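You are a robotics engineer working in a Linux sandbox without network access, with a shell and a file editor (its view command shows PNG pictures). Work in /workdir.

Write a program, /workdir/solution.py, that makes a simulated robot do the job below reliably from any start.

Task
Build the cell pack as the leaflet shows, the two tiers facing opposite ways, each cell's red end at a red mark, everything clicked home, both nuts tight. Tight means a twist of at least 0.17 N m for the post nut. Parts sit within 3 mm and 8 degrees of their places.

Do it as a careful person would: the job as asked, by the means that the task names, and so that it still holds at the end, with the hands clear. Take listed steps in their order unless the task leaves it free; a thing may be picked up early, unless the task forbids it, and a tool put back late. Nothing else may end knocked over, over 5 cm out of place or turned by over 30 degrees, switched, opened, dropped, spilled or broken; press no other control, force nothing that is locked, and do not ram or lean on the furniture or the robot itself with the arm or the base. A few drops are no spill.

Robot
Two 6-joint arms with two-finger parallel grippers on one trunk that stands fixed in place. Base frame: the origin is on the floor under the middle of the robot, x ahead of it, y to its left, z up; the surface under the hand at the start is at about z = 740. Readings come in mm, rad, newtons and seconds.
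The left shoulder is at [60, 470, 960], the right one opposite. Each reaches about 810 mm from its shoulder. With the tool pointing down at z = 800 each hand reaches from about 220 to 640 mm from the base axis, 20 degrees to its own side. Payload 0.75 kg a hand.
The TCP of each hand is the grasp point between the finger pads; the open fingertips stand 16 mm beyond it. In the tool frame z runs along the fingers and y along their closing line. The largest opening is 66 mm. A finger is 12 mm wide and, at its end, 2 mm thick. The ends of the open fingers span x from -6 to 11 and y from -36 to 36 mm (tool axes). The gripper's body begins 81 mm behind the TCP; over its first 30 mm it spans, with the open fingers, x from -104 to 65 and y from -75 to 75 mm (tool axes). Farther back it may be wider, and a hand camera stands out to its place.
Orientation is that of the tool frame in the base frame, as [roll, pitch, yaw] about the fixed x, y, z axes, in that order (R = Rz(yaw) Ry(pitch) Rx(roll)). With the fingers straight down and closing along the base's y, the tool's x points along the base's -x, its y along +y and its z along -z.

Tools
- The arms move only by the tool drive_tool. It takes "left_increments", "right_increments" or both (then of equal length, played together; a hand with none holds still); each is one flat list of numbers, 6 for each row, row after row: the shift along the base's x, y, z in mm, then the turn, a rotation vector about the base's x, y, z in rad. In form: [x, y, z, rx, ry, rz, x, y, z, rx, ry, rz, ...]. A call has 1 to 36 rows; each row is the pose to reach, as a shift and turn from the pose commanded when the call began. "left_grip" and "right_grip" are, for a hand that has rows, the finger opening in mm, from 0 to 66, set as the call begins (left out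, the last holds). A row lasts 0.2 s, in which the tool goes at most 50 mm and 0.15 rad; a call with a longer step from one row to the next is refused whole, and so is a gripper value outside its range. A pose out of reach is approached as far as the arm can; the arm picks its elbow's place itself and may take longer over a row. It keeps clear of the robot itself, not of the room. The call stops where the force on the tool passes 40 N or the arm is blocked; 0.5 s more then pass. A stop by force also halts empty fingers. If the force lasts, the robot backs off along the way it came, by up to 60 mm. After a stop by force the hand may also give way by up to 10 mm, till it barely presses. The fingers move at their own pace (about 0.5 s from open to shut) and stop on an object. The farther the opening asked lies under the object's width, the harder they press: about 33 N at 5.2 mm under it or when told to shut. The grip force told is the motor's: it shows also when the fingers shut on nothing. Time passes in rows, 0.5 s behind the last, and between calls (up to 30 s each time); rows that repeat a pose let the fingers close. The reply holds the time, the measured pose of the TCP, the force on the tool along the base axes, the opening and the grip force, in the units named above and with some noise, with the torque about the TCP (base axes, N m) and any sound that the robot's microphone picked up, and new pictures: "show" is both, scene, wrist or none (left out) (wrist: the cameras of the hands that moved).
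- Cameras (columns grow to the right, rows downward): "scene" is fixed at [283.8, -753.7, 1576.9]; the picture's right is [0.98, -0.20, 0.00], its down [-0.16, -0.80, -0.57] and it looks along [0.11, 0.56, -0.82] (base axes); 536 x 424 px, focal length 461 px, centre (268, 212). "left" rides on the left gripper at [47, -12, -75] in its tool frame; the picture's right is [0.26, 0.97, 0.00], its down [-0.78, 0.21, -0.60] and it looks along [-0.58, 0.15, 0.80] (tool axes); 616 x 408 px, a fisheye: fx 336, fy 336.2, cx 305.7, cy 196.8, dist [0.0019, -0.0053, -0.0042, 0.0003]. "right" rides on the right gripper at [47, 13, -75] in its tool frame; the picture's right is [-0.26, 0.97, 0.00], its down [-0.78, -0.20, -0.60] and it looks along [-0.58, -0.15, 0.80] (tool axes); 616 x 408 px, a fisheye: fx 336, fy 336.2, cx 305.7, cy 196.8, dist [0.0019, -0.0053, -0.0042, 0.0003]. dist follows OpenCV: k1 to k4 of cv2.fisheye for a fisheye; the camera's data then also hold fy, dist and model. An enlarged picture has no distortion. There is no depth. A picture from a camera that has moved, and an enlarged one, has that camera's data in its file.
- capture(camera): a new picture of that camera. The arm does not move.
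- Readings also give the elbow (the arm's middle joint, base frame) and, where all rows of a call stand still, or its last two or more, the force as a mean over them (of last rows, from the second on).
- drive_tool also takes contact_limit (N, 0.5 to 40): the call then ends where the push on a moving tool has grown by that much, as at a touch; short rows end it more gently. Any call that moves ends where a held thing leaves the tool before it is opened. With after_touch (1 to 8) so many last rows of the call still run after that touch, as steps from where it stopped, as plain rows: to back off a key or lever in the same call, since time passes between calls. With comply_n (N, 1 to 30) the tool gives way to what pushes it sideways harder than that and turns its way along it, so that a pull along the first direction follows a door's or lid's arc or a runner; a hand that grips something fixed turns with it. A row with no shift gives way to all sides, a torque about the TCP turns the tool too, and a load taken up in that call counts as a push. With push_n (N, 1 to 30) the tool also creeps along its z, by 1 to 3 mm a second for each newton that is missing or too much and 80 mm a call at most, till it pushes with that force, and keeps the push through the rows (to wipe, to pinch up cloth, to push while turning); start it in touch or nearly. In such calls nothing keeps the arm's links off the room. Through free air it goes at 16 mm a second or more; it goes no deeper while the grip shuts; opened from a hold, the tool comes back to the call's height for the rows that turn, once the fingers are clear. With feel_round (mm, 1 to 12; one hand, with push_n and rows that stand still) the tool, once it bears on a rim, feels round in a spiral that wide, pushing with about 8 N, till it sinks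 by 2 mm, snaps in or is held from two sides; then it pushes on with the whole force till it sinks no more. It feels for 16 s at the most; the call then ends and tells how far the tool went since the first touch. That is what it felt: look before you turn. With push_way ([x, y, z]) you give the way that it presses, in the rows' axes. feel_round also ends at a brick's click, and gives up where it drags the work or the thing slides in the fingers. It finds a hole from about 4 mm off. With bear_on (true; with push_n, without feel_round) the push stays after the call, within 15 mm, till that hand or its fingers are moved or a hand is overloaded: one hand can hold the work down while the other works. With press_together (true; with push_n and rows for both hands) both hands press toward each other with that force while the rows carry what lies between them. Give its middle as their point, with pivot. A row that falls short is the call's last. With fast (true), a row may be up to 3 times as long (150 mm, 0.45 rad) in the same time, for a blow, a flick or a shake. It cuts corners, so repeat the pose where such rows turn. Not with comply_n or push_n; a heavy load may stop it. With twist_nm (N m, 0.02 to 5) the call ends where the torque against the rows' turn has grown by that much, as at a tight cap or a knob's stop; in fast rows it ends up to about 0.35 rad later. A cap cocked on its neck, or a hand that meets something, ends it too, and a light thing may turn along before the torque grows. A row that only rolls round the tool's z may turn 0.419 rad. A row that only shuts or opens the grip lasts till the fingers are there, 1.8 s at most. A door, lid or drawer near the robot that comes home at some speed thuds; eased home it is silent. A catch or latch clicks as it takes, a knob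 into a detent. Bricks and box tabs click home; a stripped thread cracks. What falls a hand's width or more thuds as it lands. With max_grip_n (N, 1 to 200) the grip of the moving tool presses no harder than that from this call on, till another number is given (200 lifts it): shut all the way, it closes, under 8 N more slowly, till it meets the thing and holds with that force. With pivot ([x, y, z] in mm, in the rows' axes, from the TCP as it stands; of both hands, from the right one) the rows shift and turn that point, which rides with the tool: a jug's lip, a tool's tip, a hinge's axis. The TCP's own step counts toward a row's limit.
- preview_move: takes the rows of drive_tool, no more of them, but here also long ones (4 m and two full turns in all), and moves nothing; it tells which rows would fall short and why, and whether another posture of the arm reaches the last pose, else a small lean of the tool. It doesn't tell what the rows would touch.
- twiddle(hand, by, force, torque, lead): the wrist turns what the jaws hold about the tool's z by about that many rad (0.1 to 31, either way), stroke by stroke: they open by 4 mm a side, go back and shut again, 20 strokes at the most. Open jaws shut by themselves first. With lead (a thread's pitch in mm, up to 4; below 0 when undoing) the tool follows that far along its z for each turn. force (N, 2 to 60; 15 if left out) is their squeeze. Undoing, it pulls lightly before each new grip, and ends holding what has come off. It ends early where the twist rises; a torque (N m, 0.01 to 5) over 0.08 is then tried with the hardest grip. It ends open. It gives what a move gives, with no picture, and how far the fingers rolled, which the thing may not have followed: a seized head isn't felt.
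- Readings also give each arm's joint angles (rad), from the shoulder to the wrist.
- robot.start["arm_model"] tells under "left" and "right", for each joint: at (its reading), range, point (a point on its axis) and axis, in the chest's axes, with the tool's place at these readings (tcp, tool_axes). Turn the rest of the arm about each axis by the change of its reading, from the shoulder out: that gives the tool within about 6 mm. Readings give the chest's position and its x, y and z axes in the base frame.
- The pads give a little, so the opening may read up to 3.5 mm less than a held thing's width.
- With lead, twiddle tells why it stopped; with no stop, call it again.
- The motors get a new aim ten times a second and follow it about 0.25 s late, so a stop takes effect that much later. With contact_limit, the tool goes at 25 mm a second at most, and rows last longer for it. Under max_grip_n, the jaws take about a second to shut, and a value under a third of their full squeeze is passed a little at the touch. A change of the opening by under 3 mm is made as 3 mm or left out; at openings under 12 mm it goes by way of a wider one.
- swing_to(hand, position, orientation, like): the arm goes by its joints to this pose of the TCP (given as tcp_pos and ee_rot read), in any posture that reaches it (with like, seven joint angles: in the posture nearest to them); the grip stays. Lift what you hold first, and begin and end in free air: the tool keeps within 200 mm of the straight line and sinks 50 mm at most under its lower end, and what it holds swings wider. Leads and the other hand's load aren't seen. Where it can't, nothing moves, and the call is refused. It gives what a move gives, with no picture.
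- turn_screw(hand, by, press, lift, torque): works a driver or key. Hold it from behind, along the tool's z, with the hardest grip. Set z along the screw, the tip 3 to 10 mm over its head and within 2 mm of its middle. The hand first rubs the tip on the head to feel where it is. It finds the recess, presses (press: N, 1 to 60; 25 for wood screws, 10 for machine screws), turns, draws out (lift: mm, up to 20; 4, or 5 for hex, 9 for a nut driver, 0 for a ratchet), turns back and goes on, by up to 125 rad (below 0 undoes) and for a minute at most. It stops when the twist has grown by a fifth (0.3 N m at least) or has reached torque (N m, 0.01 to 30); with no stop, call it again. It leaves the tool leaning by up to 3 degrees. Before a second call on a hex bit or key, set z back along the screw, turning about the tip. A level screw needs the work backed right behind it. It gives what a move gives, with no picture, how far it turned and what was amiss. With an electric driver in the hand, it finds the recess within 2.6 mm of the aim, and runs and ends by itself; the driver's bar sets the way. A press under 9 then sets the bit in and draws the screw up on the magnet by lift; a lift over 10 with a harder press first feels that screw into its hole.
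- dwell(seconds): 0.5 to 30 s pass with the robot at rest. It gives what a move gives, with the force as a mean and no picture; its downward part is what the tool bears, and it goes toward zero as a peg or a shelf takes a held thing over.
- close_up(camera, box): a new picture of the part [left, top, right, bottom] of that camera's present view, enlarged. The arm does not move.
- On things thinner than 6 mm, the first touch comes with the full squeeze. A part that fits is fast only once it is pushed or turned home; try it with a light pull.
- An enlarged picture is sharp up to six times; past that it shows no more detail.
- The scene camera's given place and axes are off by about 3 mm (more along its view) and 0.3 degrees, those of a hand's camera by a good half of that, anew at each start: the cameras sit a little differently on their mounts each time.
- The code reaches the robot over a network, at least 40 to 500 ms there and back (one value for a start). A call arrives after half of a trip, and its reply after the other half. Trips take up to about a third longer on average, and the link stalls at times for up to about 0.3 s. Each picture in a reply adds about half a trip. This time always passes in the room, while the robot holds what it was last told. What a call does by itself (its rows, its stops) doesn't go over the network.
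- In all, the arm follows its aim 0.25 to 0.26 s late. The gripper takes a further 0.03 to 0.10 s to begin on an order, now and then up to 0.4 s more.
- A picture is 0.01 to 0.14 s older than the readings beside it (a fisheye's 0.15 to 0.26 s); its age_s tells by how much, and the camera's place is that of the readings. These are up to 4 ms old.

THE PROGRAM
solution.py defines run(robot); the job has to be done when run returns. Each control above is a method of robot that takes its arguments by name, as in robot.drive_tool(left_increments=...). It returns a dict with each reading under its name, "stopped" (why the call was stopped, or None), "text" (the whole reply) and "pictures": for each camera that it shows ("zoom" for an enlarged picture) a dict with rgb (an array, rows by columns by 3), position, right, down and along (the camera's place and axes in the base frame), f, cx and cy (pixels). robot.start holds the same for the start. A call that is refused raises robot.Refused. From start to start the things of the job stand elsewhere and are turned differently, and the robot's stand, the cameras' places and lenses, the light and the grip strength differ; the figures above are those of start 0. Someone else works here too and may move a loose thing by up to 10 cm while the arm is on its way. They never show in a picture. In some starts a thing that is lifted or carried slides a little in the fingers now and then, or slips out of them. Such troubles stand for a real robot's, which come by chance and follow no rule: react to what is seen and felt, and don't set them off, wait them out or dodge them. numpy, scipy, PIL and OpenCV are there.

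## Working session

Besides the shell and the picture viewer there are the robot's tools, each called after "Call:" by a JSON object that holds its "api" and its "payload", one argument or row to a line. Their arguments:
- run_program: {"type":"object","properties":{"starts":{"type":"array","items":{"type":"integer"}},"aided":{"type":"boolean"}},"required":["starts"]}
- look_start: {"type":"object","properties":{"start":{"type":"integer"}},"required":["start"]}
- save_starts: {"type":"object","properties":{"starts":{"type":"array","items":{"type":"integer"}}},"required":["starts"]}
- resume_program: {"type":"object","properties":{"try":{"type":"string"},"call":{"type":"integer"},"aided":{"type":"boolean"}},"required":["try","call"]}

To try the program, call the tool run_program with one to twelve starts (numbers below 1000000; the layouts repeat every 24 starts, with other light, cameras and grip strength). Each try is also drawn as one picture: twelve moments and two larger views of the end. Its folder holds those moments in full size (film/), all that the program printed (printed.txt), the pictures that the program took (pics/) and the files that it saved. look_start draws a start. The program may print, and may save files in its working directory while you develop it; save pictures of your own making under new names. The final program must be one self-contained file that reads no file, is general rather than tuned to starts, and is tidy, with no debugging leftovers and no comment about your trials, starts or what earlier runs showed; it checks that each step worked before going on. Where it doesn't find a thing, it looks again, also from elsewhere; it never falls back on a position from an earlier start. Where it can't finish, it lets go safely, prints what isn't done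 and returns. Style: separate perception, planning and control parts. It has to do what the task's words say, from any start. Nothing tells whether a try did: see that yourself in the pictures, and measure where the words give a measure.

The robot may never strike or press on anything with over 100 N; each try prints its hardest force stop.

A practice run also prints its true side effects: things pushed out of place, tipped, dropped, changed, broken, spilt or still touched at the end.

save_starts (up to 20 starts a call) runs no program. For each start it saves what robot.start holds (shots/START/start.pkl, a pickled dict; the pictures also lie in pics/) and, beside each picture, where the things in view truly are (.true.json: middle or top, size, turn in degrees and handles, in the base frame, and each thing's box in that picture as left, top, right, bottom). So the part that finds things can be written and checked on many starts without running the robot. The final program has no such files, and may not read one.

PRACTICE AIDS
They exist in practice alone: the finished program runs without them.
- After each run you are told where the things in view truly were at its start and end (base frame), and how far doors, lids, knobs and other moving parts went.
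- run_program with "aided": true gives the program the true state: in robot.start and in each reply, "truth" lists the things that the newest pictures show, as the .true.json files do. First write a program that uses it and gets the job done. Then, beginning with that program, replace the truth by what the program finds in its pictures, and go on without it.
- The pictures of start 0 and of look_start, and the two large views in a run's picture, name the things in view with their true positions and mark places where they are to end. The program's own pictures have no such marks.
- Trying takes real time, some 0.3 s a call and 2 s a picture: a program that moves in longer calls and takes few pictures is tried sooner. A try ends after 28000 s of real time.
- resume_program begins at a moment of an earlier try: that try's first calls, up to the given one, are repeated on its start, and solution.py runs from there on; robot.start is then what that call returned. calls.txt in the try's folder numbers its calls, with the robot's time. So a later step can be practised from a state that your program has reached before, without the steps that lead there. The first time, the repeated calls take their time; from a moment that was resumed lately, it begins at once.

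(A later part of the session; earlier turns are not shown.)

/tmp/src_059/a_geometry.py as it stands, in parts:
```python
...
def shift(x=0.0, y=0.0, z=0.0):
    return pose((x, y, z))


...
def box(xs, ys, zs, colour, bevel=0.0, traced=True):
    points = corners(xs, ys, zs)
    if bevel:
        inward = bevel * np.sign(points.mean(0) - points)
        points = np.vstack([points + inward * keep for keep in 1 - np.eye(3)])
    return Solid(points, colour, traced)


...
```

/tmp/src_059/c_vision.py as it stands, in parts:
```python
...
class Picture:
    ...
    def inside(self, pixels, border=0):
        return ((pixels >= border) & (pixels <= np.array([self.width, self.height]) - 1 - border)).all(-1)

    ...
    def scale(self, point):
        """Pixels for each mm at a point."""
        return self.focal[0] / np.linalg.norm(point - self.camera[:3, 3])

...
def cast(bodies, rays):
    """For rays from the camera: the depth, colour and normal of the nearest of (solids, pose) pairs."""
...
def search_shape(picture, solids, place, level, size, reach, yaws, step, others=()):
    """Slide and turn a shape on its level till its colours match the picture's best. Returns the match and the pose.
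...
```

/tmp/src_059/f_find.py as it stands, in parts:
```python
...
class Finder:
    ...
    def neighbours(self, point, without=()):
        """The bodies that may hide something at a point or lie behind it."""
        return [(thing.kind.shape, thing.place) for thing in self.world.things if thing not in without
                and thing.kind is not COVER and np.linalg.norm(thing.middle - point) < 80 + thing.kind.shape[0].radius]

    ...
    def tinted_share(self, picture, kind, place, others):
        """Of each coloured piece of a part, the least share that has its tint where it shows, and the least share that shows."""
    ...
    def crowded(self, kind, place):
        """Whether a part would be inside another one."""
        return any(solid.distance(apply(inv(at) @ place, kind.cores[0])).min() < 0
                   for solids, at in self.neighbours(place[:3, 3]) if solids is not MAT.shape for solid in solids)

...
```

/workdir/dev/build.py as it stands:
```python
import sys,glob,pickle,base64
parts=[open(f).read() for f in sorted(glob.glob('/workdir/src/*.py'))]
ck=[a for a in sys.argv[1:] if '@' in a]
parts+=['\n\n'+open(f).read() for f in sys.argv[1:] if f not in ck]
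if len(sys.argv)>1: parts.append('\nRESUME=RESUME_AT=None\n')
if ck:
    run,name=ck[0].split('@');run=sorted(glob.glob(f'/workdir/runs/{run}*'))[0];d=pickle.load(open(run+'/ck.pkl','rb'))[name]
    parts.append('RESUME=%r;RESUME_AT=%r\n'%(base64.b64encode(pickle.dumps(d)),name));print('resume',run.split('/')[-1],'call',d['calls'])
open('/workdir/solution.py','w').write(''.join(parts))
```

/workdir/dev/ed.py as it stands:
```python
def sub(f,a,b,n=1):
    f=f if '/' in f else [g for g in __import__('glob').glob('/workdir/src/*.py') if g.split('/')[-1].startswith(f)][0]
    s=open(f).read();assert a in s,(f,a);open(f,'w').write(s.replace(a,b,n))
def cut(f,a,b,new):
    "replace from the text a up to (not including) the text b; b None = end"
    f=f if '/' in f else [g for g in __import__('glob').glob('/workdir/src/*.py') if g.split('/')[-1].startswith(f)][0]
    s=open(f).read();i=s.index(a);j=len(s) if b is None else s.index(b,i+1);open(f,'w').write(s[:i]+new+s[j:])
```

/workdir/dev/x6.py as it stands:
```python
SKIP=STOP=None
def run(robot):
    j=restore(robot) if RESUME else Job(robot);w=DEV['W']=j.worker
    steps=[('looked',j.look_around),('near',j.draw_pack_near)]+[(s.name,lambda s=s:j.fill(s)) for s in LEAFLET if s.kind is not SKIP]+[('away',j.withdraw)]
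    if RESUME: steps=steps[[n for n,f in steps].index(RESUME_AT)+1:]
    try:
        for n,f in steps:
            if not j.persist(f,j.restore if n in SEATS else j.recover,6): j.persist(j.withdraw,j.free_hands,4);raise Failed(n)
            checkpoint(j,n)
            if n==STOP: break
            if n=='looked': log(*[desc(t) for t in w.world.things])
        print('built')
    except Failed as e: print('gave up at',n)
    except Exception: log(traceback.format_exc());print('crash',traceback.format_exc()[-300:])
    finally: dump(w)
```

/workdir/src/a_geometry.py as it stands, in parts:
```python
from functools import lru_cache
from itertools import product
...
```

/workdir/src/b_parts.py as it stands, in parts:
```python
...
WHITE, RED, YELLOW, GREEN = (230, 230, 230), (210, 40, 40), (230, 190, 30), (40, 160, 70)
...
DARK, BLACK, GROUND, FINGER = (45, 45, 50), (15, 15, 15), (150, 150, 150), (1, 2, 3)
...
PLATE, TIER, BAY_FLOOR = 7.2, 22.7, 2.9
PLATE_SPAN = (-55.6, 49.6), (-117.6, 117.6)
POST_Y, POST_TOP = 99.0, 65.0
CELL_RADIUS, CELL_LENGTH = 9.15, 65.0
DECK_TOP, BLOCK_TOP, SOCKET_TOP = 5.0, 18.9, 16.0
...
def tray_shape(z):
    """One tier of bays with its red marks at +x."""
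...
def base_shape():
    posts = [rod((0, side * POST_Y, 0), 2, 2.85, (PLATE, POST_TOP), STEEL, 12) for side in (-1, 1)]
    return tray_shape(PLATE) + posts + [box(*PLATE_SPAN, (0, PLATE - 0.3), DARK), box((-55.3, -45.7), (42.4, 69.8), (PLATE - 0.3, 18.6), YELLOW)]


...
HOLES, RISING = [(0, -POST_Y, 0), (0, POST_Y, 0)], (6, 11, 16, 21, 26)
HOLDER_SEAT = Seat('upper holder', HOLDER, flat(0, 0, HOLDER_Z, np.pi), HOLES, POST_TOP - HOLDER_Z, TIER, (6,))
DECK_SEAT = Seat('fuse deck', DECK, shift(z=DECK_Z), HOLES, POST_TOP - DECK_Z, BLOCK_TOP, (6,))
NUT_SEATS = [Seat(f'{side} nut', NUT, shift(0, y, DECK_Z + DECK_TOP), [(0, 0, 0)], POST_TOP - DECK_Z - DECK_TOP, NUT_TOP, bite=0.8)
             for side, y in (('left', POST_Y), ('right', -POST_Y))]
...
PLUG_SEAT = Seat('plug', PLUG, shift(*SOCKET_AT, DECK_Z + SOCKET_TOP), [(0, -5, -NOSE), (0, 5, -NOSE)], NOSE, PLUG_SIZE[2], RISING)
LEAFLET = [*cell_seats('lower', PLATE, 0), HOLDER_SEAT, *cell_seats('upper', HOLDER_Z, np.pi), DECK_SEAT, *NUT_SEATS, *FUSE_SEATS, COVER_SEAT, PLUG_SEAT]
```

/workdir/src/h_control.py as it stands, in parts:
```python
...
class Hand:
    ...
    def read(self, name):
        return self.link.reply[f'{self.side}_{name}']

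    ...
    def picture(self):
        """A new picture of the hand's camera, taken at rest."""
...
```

```bash
cd /workdir; cat src/f_find.py
```

```text
# =====================================================================================
# Perception: finding the parts
# =====================================================================================

class HandPicture(Picture):
    """A picture of a hand's camera, whose pose follows the arm's calibration."""

    def __init__(self, data, arm, q, gap):
        super().__init__(data)
        self.arm, self.q, self.gap = arm, q, gap
        self.recalibrate()

    def recalibrate(self):
        self.tool = self.arm.true_pose(self.q)
        self.camera = self.tool @ self.arm.mount()
        self.screens = [(finger_shape(self.gap), inv(self.arm.mount()))]


class Finder:
    """Keeps the world and the arms' calibration in step with the pictures."""

    def __init__(self, world, arms):
        self.world, self.calibration = world, Calibration(arms)

    def sight_fingers(self, picture):
        """Learn from the fingertips in a picture how the camera sits on the hand."""
        picture.screens = []
        fit = fit_shape([picture], fingertip_shape(picture.gap), picture.tool, [2, 2, 2, 0.004, 0.004, 0.004], spacing=4)
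        if fit.share > 0.5:
            fit.place, turn = inv(picture.tool) @ fit.place, np.kron(np.eye(2), picture.tool[:3, :3])
            fit.information = turn.T @ fit.information @ turn
            self.calibration.add_sighting(picture.arm, None, picture.arm.mount(), fit, None)
            self.calibration.solve(1)
        picture.recalibrate()

    def fit_level(self, picture, thing, reach=None, swing=3):
        """Fit one of the large level parts, where it is expected or within a reach (along x and y) and a swing (degrees) of that."""
        shape, others, guesses = thing.kind.shape, self.world.bodies(without=[thing]), [thing.place]
        if thing.kind is BASE:
            shape, others = self.world.pack_shape(), self.world.bodies(without=self.world.pack())
        if reach is not None:
            top = thing.place[2, 3] + (7 if thing.kind is DECK else max(s.points[:, 2].max() for s in shape if s.radius > 80))
            strips = int(reach[1] / 70) + 1
            guesses = [search_shape(picture, shape, shift(y=reach[1] * (2 * k + 1 - strips) / strips) @ thing.place, top, (70 + swing, 125),
                                    (reach[0], reach[1] / strips), np.arange(-swing, swing + 1, 3) * DEG, 2.0)[1] for k in range(strips)]
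        fits = [fit_shape([picture], shape, guess, [10, 10, 10, 0.07, 0.07, 0.07], others, 4 if reach is None else 6) for guess in guesses]
        best = max(fits, key=lambda fit: fit.share * min(fit.count, 100))
        best = fit_shape([picture], shape, best.place, [10, 10, 10, 0.07, 0.07, 0.07], others, 2)
        return best if best.share > 0.6 and best.count > 60 else None

    def sight(self, picture, thing, reach=None):
        """Measure a large level part and improve the calibration by it. Returns its pose as this picture has it, or None."""
        fit = self.fit_level(picture, thing, reach)
        if fit is None:
            return None
        seen = inv(picture.camera) @ fit.place
        if thing.landmark is None:
            thing.landmark = self.calibration.add_place(flat(*fit.place[:2, 3], thing.place[2, 3], heading(fit.place[:, 0])))
        self.calibration.add_sighting(picture.arm, picture.q, picture.camera, fit, thing.landmark)
        self.calibration.solve(2)
        for other in self.world.things:
            if other.landmark is not None:
                other.place = self.calibration.places[other.landmark]
        picture.recalibrate()
        return picture.camera @ seen

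    def ground(self, points, radius=0):
        """The level of the table, the mat or a large part under points: the highest within a radius, or for one below 0 the lowest."""
        x, y, _ = np.moveaxis(apply(inv(self.world.the(MAT).place), points), -1, 0)
        level = np.where((MAT_SPAN[0][0] < x) & (x < MAT_SPAN[0][1]) & (np.abs(y) < MAT_SPAN[1][1]), MAT_Z, TABLE_Z)
        return np.maximum(level, self.world.platforms().height(points, radius))[()]

    def on_table(self, points, margin=0):
        x, y, _ = np.moveaxis(apply(inv(self.world.the(MAT).place), points), -1, 0)
        return (x > TABLE_SPAN[0][0] - margin) & (x < MAT_SPAN[0][1]) & (np.abs(y) < TABLE_SPAN[1][1]) & ((y > -440) | (x < -20))

    def neighbours(self, point, without=()):
        """The bodies that may hide something at a point or lie behind it."""
        return [(thing.kind.shape, thing.place) for thing in self.world.things if thing not in without
                and thing.kind is not COVER and np.linalg.norm(thing.middle - point) < 80 + thing.kind.shape[0].radius]

    def refit(self, picture, kind, place, without=(), reach=3.0, height_doubt=1.0):
        """Fit a small part near a pose. The fit's share is lessened where the part's tint is missing."""
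        others = self.neighbours(place[:3, 3], without)
        fit = fit_shape([picture], kind.shape, place, [5, 5, height_doubt, 0.15, 0.15, 0.15], others, reach, spacing=5)
        fit.share *= min(1.0, 1.3 * self.tinted_share(picture, kind, fit.place, others)[0])
        return fit

    def measure(self, picture, thing):
        """Fit a small part in an enlarged picture, which also tells its height and how it leans.

        A fuse's blades show faintly, so of its poses the one counts that explains the most edges, not the one that hides them.
        """
        def fitted(place):
            for reach in (4, 1.5):
                fit = self.refit(picture, kind, self.grounded(picture, kind, place), [thing], reach, 4)
                place = fit.place
            return fit

        def variants(place, steps):
            middle = apply(place, kind.shape[0].middle)
            return [shift(*middle + step[:3]) @ spin(step[3:]) @ shift(*-middle) @ place for step in steps]

        def best_of(places):
            return max(map(fitted, places), key=lambda fit: fit.share * (fit.count if bladed else 1))

        kind, sight, bladed = thing.kind, thing.middle - picture.camera[:3, 3], thing.kind in FUSES
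        steps = np.vstack([np.r_[sight * 8 / sight[2], 0, 0, 0], np.eye(6)[3:] * 0.45])
        best = fitted(thing.place)
        if bladed or (best.share < kind.convincing + 0.1 and kind.tints):
            best = best_of([best.place, self.identify(picture, kind, picture.pixels(thing.middle), [thing]).place])
        for _ in range(3):
            if bladed:
                best = best_of([best.place] + variants(best.place, [np.r_[0, 0, 0, np.pi * best.place[:3, 0]]]))
            if best.share > kind.convincing + 0.1:
                break
            before, best = best, best_of([best.place] + variants(best.place, np.vstack([steps, -steps])))
            if best.share < before.share + 0.03:
                break
        return best

    def grounded(self, picture, kind, place):
        """A pose moved along the line of sight till the part neither floats nor lies under the ground."""
        points, sight = apply(place, kind.skin), place[:3, 3] - picture.camera[:3, 3]
        over_lowest, over_highest = ((points[:, 2] - self.ground(points, radius)).min() for radius in (-4, 2))
        if kind is COVER:
            over_lowest = max(over_lowest, points[:, 2].min() - MAT_Z)
        return shift(*sight * (max(-2 - over_lowest, 0) - max(over_highest - 4, 0)) / sight[2]) @ place

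    def tinted_share(self, picture, kind, place, others):
        """Of each coloured piece of a part, the least share that has its tint where it shows, and the least share that shows."""
        view, coloured, showing = inv(picture.camera), 1.0, 1.0
        for solid, core, tint in zip(kind.shape, kind.cores, kind.tints):
            pixels = picture.pixels(apply(place, core))
            rays = picture.rays(pixels)
            depth, colour, _ = cast([(kind.shape, view @ place)], rays)
            shows = picture.inside(pixels, 3) & (cast(picture.screens + [(solids, view @ at) for solids, at in others], rays)[0] > depth - 3)
            own, showing = shows & (colour == solid.colour).all(1), min(showing, shows.mean())
            if own.mean() > 0.25:
                rgb = picture.sample(pixels[own], picture.rgb)
                glare = 0.7 * ramp(rgb[:, :2].min(1) / max(np.quantile(picture.rgb[::4, ::4, :2].min(2), 0.998), 200), 0.8, 0.9)
                coloured = min(coloured, float(np.maximum(tints(rgb[None])[0, :, tint], glare).mean()))
        return coloured, showing

    def identify(self, picture, kind, pixel, without=()):
        """The best fit of a kind of part to the patch of colour at a pixel."""
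        line = picture.on_level(np.tile(pixel, (40, 1)), np.linspace(MAT_Z + 88, MAT_Z + 10, 40)[:, None])
        grounds = self.ground(line, -1)
        ground = grounds[np.argmax(np.r_[line[:-1, 2] < grounds[:-1] + 10, True])]
        point = picture.on_level(pixel, ground + 10)
        nearby = [([solid for solid in with_tints(solids, kind.tints) if apply(at, solid.points)[:, 2].max() > ground - 3], at)
                  for solids, at in self.neighbours(point, without)]
        size, fits = kind.shape[0].radius + 14, []
        for rest in kind.rests:
            yaws = [0] if kind is NUT and abs(rest[2, 2]) > 0.9 else np.arange(0, 360, 15) * DEG
            guess = search_shape(picture, kind.shape, shift(*point[:2], ground) @ rest, ground + 10, (size, size), (22, 22), yaws, 1.5, nearby)[1]
            middle = apply(guess, kind.shape[0].middle)
            for turn in (0,) if kind is CELL or len(yaws) == 1 else (0, np.pi):
                fits.append(self.refit(picture, kind, flat(*middle, turn) @ shift(*-middle) @ guess, without))
                fits[-1].share *= 1 if rest is kind.rests[0] else 0.9
        best = max(fits, key=lambda fit: fit.share)
        return self.refit(picture, kind, self.grounded(picture, kind, best.place), without, 1.5)

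    def recheck(self, picture, thing):
        """A new fit of a known small part, or None if too little of it shows."""
        if picture.scale(thing.middle) < 0.9 or self.tinted_share(picture, thing.kind, thing.place, self.neighbours(thing.middle, [thing]))[1] < 0.6:
            return None
        fit = self.refit(picture, thing.kind, thing.place, [thing])
        if fit.share < 0.7:
            again = self.refit(picture, thing.kind, self.refit(picture, thing.kind, thing.place, [thing], 8.0).place, [thing])
            fit = again if again.share > fit.share else fit
        return fit

    def crowded(self, kind, place):
        """Whether a part would be inside another one."""
        return any(solid.distance(apply(inv(at) @ place, kind.cores[0])).min() < 0
                   for solids, at in self.neighbours(place[:3, 3]) if solids is not MAT.shape for solid in solids)

    def discover(self, picture, free):
        """Yield the kind and fit of each coloured part that lies on the pixels that are free for its tint."""
        free = free & (tints(picture.rgb) > 0.5)
        pixels = np.argwhere(free.any(2))[:, ::-1]
        points = picture.on_level(pixels, MAT_Z + 5)
        usable = picture.clear(pixels) & self.on_table(points, 30) & (np.linalg.norm(points - picture.camera[:3, 3], axis=1) < 380)
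        free[pixels[~usable, 1], pixels[~usable, 0]] = False
        for alike in ((CELL,), (PLUG,), (GREEN_FUSE,), (YELLOW_FUSE, NUT)):
            kinds = [kind for kind in alike if not self.world.used_up(kind)]
            while kinds:
                _, labels, sizes, middles = cv2.connectedComponentsWithStats(free[..., kinds[0].tints[0]].astype(np.uint8))
                k = 1 + sizes[1:, 4].argmax() if len(sizes) > 1 else 0
                if not k or sizes[k, 4] < (300 if CELL in kinds else 110) * picture.scale(picture.on_level(middles[k], MAT_Z)) ** 2:
                    break
                fit, kind = max(((self.identify(picture, kind, middles[k]), kind) for kind in kinds), key=lambda pair: pair[0].share)
                covered = picture.silhouette(kind.shape, fit.place, 3.0)
                if fit.share > 0.55 and self.tinted_share(picture, kind, fit.place, [])[1] > 0.6 and (covered & (labels == k)).any():
                    yield kind, fit
                    free[covered] = False
                else:
                    free[labels == k] = False

    @staticmethod
    def account_for(picture, free, thing, place):
        """Strike out of the pixels that are free for each tint those of a known thing; a seated plate hides what is under it."""
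        if thing.kind not in LARGE:
            free[picture.silhouette(thing.kind.shape, place, 4.0)] = False
            return
        if thing.seat:
            free[picture.silhouette(thing.kind.shape[:1], place, 0)] = True
        for tint in range(free.shape[2]):
            free[picture.silhouette(with_tints(thing.kind.shape, [tint]), place, 4.0), tint] = False

    def scan(self, picture):
        """Refit the coloured loose parts that a picture shows, add those that are new and forget those that are gone."""
        world, free, doubtful = self.world, np.ones((picture.height, picture.width, 4), bool), []
        for thing in world.pack() + [thing for thing in world.things if thing not in world.pack()]:
            fit = self.recheck(picture, thing) if thing.kind.tints and thing.loose else None
            if fit is not None and fit.share < 0.5:
                doubtful.append(thing)
                world.things.remove(thing)
            elif thing.kind not in (MAT, COVER):
                self.account_for(picture, free, thing, thing.place if fit is None else fit.place)
                if fit is not None and fit.share * fit.count > 0.7 * thing.evidence:
                    thing.place, thing.evidence = fit.place, fit.share * fit.count
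        for kind, fit in self.discover(picture, free):
            if not self.crowded(kind, fit.place):
                same = [old for old in doubtful if old.kind is kind and np.linalg.norm(old.place[:3, 3] - fit.place[:3, 3]) < 30]
                thing = doubtful.pop(doubtful.index(same[0])) if same else Thing(kind, fit.place)
                thing.place, thing.evidence = fit.place, fit.share * fit.count
                world.things.append(thing)
        for thing in doubtful:
            if not self.crowded(thing.kind, thing.place) and self.tinted_share(picture, thing.kind, thing.place, self.neighbours(thing.middle))[0] > 0.3:
                world.things.append(thing)

    def track_pack(self, picture, reach=4.0):
        """Measure where the pack stands. Returns whether it was found."""
        pack = self.world.pack()
        shape, others, place = self.world.pack_shape(), self.world.bodies(without=pack), pack[0].place
        fit = Fit(flat(*place[:2, 3], MAT_Z, heading(place[:, 0])))
        for limit, spread in ((reach, [5, 5, 1, 0.005, 0.005, 0.03]), (1.5, [2, 2, 2, 0.01, 0.01, 0.02])):
            fit = fit_shape([picture], shape, fit.place, spread, others, limit)
        if fit.share > 0.5 and fit.count > 40:
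            self.world.move_pack(fit.place)
            return True
        return False

    def fit_held(self, picture, thing, pressed):
        """Fit the part that is between the fingers: it can only have slid and turned in their plane, and risen only if `pressed`.

        The clear cover has so many edges that it seems to fit wherever it is tried, so it is tried only where it was.
        """
        def fitted(slid, turned, reaches=(4, 1.5)):
            about = shift(*apply(picture.tool, TIP))
            fit = Fit(shift(z=-slid) @ about @ spin(axes[:, 1] * turned) @ inv(about) @ thing.place)
            for reach in reaches:
                fit = fit_shape([picture], kind.shape, fit.place, [2, 1, 1, 0.03, 0.1, 0.03], others, reach, 5, axes)
            return fit

        def merit(fit):
            moved_by = between(thing.place, fit.place)
            far = np.linalg.norm(moved_by[:3]) + 20 * np.linalg.norm(moved_by[3:])
            return fit.share ** 2 * fit.count * (0.2 + self.tinted_share(picture, kind, fit.place, others)[0]) / (1 + 0.05 * far)

        kind, others, axes = thing.kind, self.neighbours(thing.middle, [thing]), picture.tool[:3, :3]
        fits = [fitted(0, 0), fitted(0, 0, [1.5])]
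        if max(fit.share for fit in fits) < kind.convincing + 0.1 and kind is not COVER:
            fits += [fitted(*slip) for slip in [(4, 0), (8, 0), (2, 0.2), (2, -0.2)] + pressed * [(-5, 0)]]
        return max(fits, key=merit)

    def fit_seated(self, picture, thing, above=0.0):
        """Fit a part that is in its seat, on its rim or about a height above it. Returns the fit, and the pose in the seat's frame."""
        home, others = self.world.the(BASE).place @ thing.seat.home, self.neighbours(thing.middle, [thing])
        fits = [fit_shape([picture], thing.kind.shape, shift(z=z) @ home, [0.3, 0.3, 4, 0.02, 0.02, 0.01], others, 2.5, 5)
                for z in {0.0, above / 2, above}]
        fits += [fit_shape([picture], thing.kind.shape, home @ perch, [0.3, 1.5, 2, 0.02, 0.02, 0.01], others, 2.5, 5)
                 for perch in thing.seat.perches]
        best = max(fits, key=lambda fit: fit.share)
        return best, inv(home) @ best.place

    def open_side(self, picture, cover):
        """Light through the cover's open side crosses one wall only. Returns how much bluer it is through its top than through its foot."""
        view, (width, length, height) = inv(picture.camera), COVER_SIZE
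        pixels = corners(np.arange(0, picture.width, 4), np.arange(0, picture.height, 4), [0])[:, :2]
        rays, rgb = picture.rays(pixels), picture.sample(pixels, cv2.blur(picture.rgb, (5, 5))) + 1.0
        behind = cast(picture.screens + [(solids, view @ at) for solids, at in self.world.bodies([cover])], rays)[1]

        def through(solids):
            return np.isfinite(cast([(solids, view @ cover.place)], rays)[0])

        def face(z, inset):
            return through([mark(around(0, width - inset), around(0, length - inset), z, SMOKE)])

        blue = np.full(len(pixels), np.nan)
        for ground in (MAT_BLUE, WOOD):
            over = (behind == ground).all(1)
            if (over & ~through(COVER.shape)).sum() > 100:
                tint = np.log(rgb[:, 2] / rgb[:, 0])
                blue[over] = tint[over] - np.median(tint[over & ~through(COVER.shape)])
        foot, top = (blue[face(z, 6) & ~face(height - z, 0) & np.isfinite(blue)] for z in (0, height))
        squarely = abs(unit(cover.middle - picture.camera[:3, 3]) @ cover.place[:3, 2])
        return ramp(squarely, 0.25, 0.5) * (np.quantile(top, 0.75) - np.quantile(foot, 0.75)) if min(len(foot), len(top)) > 40 else 0.0

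    def bare_grounds(self, picture):
        """Masks of the pixels that show no known thing: over the table and mat together, over the mat, and over the table."""
        mat, size = self.world.the(MAT), (picture.width, picture.height)
        pixels = np.stack(np.meshgrid(np.arange(1.5, picture.width, 4), np.arange(1.5, picture.height, 4)), -1)
        shown = picture.clear(pixels) & self.on_table(picture.on_level(pixels, TABLE_Z), -4)
        on_mat = self.ground(picture.on_level(pixels, MAT_Z - 4)) > TABLE_Z
        free = cv2.dilate(tints(picture.rgb)[..., (IS_GREEN, IS_TEAL)].max(2), np.ones((5, 5))) < 0.7
        for thing in self.world.things:
            if thing.kind is not COVER:
                free &= ~picture.silhouette(thing.kind.shape[2:] if thing is mat else thing.kind.shape, thing.place, 3.5)
        return [free & (cv2.erode(cv2.resize(mask.astype(np.uint8), size), np.ones((9, 9), np.uint8)) > 0)
                for mask in (shown, shown & on_mat, shown & ~on_mat)]

    def search_cover(self, pictures, middle, reach):
        """The likeliest poses of the clear cover within a reach of a point: where its bluish haze and its outlines show together."""
        step, masks, found = 1.5, [self.bare_grounds(picture) for picture in pictures], []
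        xs, ys = (middle[k] + np.arange(-reach[k] - 50, reach[k] + 50, step) for k in (0, 1))

        @lru_cache(maxsize=None)
        def field(of, level):
            grid = np.stack(np.broadcast_arrays(xs[:, None], ys, level), -1)
            fields, worths = zip(*(of(picture, shown[0] if of is edge_field else shown[1:], grid) for picture, shown in zip(pictures, masks)))
            return sum(fields) / (sum(worths) + 0.7)[..., None]

        for rest, ground in product(COVER.rests[:2] + COVER.rests[3:], (MAT_Z, TABLE_Z)):
            sizes, yaws = np.abs(rest[:3, :3]) @ COVER_SIZE, np.arange(0, 180, 4) * DEG
            seen = np.dstack([field(edge_field, ground + sizes[2]) + 0.7 * field(edge_field, ground), field(haze_field, MAT_Z + 6)])
            best, turned = np.zeros(seen.shape[:2], np.float32), np.zeros(seen.shape[:2])
            for yaw in yaws:
                template = rectangle_template(sizes[:2], yaw, step)
                match = sum(cv2.filter2D(seen[..., k], -1, template[..., k], borderType=cv2.BORDER_CONSTANT) for k in range(3))
                best, turned = np.maximum(best, match), np.where(match > best, yaw, turned)
            for _ in range(2):
                row, column = np.unravel_index(best.argmax(), best.shape)
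                place = flat(xs[row], ys[column], ground, turned[row, column]) @ rest
                points = apply(place, COVER.skin)
                if 0.15 < np.mean(np.abs(self.ground(points) - ground) < 5):
                    found.append((best[row, column], place))
                best[np.hypot(xs[:, None] - xs[row], ys - ys[column]) < 60] = 0
        return sorted(found, key=lambda pair: -pair[0])

    def open_ground(self, depth):
        """Spots where a loose part may lie, from left to right, between the table's front edge and a depth behind it."""
        spots = apply(self.world.the(MAT).place, corners(TABLE_SPAN[0][0] + np.arange(5, depth, 30), np.arange(-540, 541, 30), [0]))
        spots = spots[self.on_table(spots) & (self.ground(spots, 20) <= MAT_Z)]
        return spots[np.argsort(-spots[:, 1])]

    @staticmethod
    def shows_well(picture, spots):
        """Whether a picture would show the whole of a part at each spot."""
        ring = spots[:, None] + 27 * turns(2, np.arange(6) * np.pi / 3)[:, :, 0]
        return picture.clear(picture.pixels(ring)).all(1) & (np.linalg.norm(spots - picture.camera[:3, 3], axis=1) < 330)
```

```bash
cd /workdir; cat > /tmp/e.py <<'E'
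exec(open('/workdir/dev/ed.py').read())
sub('a',"from functools import lru_cache",'''"""Builds the cell pack as its leaflet shows.

The hand cameras find the parts by fitting models of them to the pictures, and the large parts serve to calibrate the arms.
The base is slid to where both hands reach it from above. Each part is then fetched, measured in the fingers, put into
its seat and made fast there: heard to click or seen to sit, and for a nut felt to be tight.

Sections: geometry, the parts, perception, the robot, the room, planning, control, skills, the job.
"""

from functools import lru_cache''')
sub('b',"CELL_RADIUS, CELL_LENGTH = 9.15, 65.0","CELL_RADIUS = 9.15")
sub('b',"""    return tray_shape(PLATE) + posts + [box(*PLATE_SPAN, (0, PLATE - 0.3), DARK), box((-55.3, -45.7), (42.4, 69.8), (PLATE - 0.3, 18.6), YELLOW)]""",
"""    plate, outlet = box(*PLATE_SPAN, (0, PLATE - 0.3), DARK), box((-55.3, -45.7), (42.4, 69.8), (PLATE - 0.3, 18.6), YELLOW)
    return tray_shape(PLATE) + posts + [plate, outlet]""")
sub('b',"HOLDER_Z, np.pi), DECK_SEAT, *NUT_SEATS,","HOLDER_Z, np.pi),\n           DECK_SEAT, *NUT_SEATS,")
sub('f',"""            shows = picture.inside(pixels, 3) & (cast(picture.screens + [(solids, view @ at) for solids, at in others], rays)[0] > depth - 3)
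""","""            nearest = cast(picture.screens + [(solids, view @ at) for solids, at in others], rays)[0]
            shows = picture.inside(pixels, 3) & (nearest > depth - 3)
""")
sub('f',"""            guess = search_shape(picture, kind.shape, shift(*point[:2], ground) @ rest, ground + 10, (size, size), (22, 22), yaws, 1.5, nearby)[1]
""","""            lying = shift(*point[:2], ground) @ rest
            guess = search_shape(picture, kind.shape, lying, ground + 10, (size, size), (22, 22), yaws, 1.5, nearby)[1]
""")
sub('f',"""        if picture.scale(thing.middle) < 0.9 or self.tinted_share(picture, thing.kind, thing.place, self.neighbours(thing.middle, [thing]))[1] < 0.6:
""","""        others = self.neighbours(thing.middle, [thing])
        if picture.scale(thing.middle) < 0.9 or self.tinted_share(picture, thing.kind, thing.place, others)[1] < 0.6:
""")
sub('f',"""            if not self.crowded(thing.kind, thing.place) and self.tinted_share(picture, thing.kind, thing.place, self.neighbours(thing.middle))[0] > 0.3:
""","""            others = self.neighbours(thing.middle)
            if not self.crowded(thing.kind, thing.place) and self.tinted_share(picture, thing.kind, thing.place, others)[0] > 0.3:
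""")
sub('f',"""            fields, worths = zip(*(of(picture, shown[0] if of is edge_field else shown[1:], grid) for picture, shown in zip(pictures, masks)))
""","""            shown = [mask[0] if of is edge_field else mask[1:] for mask in masks]
            fields, worths = zip(*(of(picture, mask, grid) for picture, mask in zip(pictures, shown)))
""")
E
python3 /tmp/e.py; awk 'length>140{print FILENAME": "FNR": "length}' src/*.py; grep -n "^# [A-Z]" src/*.py | cut -c1-130; python3 dev/build.py; python3 dev/mock.py | tail -1; rm -rf /tmp/src_062; cp -r src /tmp/src_062; python3 dev/build.py dev/hooks.py dev/x6.py; df -h /workdir | tail -1
```

```text
src/a_geometry.py:19:# Geometry: a pose is a 4 x 4 matrix, lengths are in mm, angles in rad
src/b_parts.py:4:# The parts. The pack's frame has its origin under the middle between the posts, x away
src/b_parts.py:172:# Room to leave for the leaflet behind the mat, the cloth beside it and the pegs on it.
src/b_parts.py:174:# The robot's own stand, which it keeps its hands clear of.
src/b_parts.py:176:# A part that stops this far above its seat's mouth is held up by something else.
src/c_vision.py:4:# Perception: pictures, and fitting the parts' shapes to them
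src/d_arm.py:4:# The robot: its hands' shape, its arms' kinematics and how their readings err
src/d_arm.py:15:# An arm's errors and their usual sizes: joint offsets, sag under gravity, link lengths,
src/e_world.py:4:# What is known of the room
src/f_find.py:4:# Perception: finding the parts
src/g_plan.py:4:# Planning
src/g_plan.py:72:# The point before the pack round which parts are set down on their way.
src/h_control.py:4:# Control
src/h_control.py:8:# How far a joint's aim leads it (rad): for each unit of its load, while it slides, and at most while it sticks
src/h_control.py:14:# The share of each joint's friction that a push has to overcome, and the force from which a push is given in 
src/i_skills.py:4:# Skills
src/i_skills.py:9:# The point in a fuse or plug to which the fingertips reach to press it home.
src/j_job.py:4:# The job
mock ok 53 95.30000000000001
/dev/vda        252G   24G   59G  29% /
```

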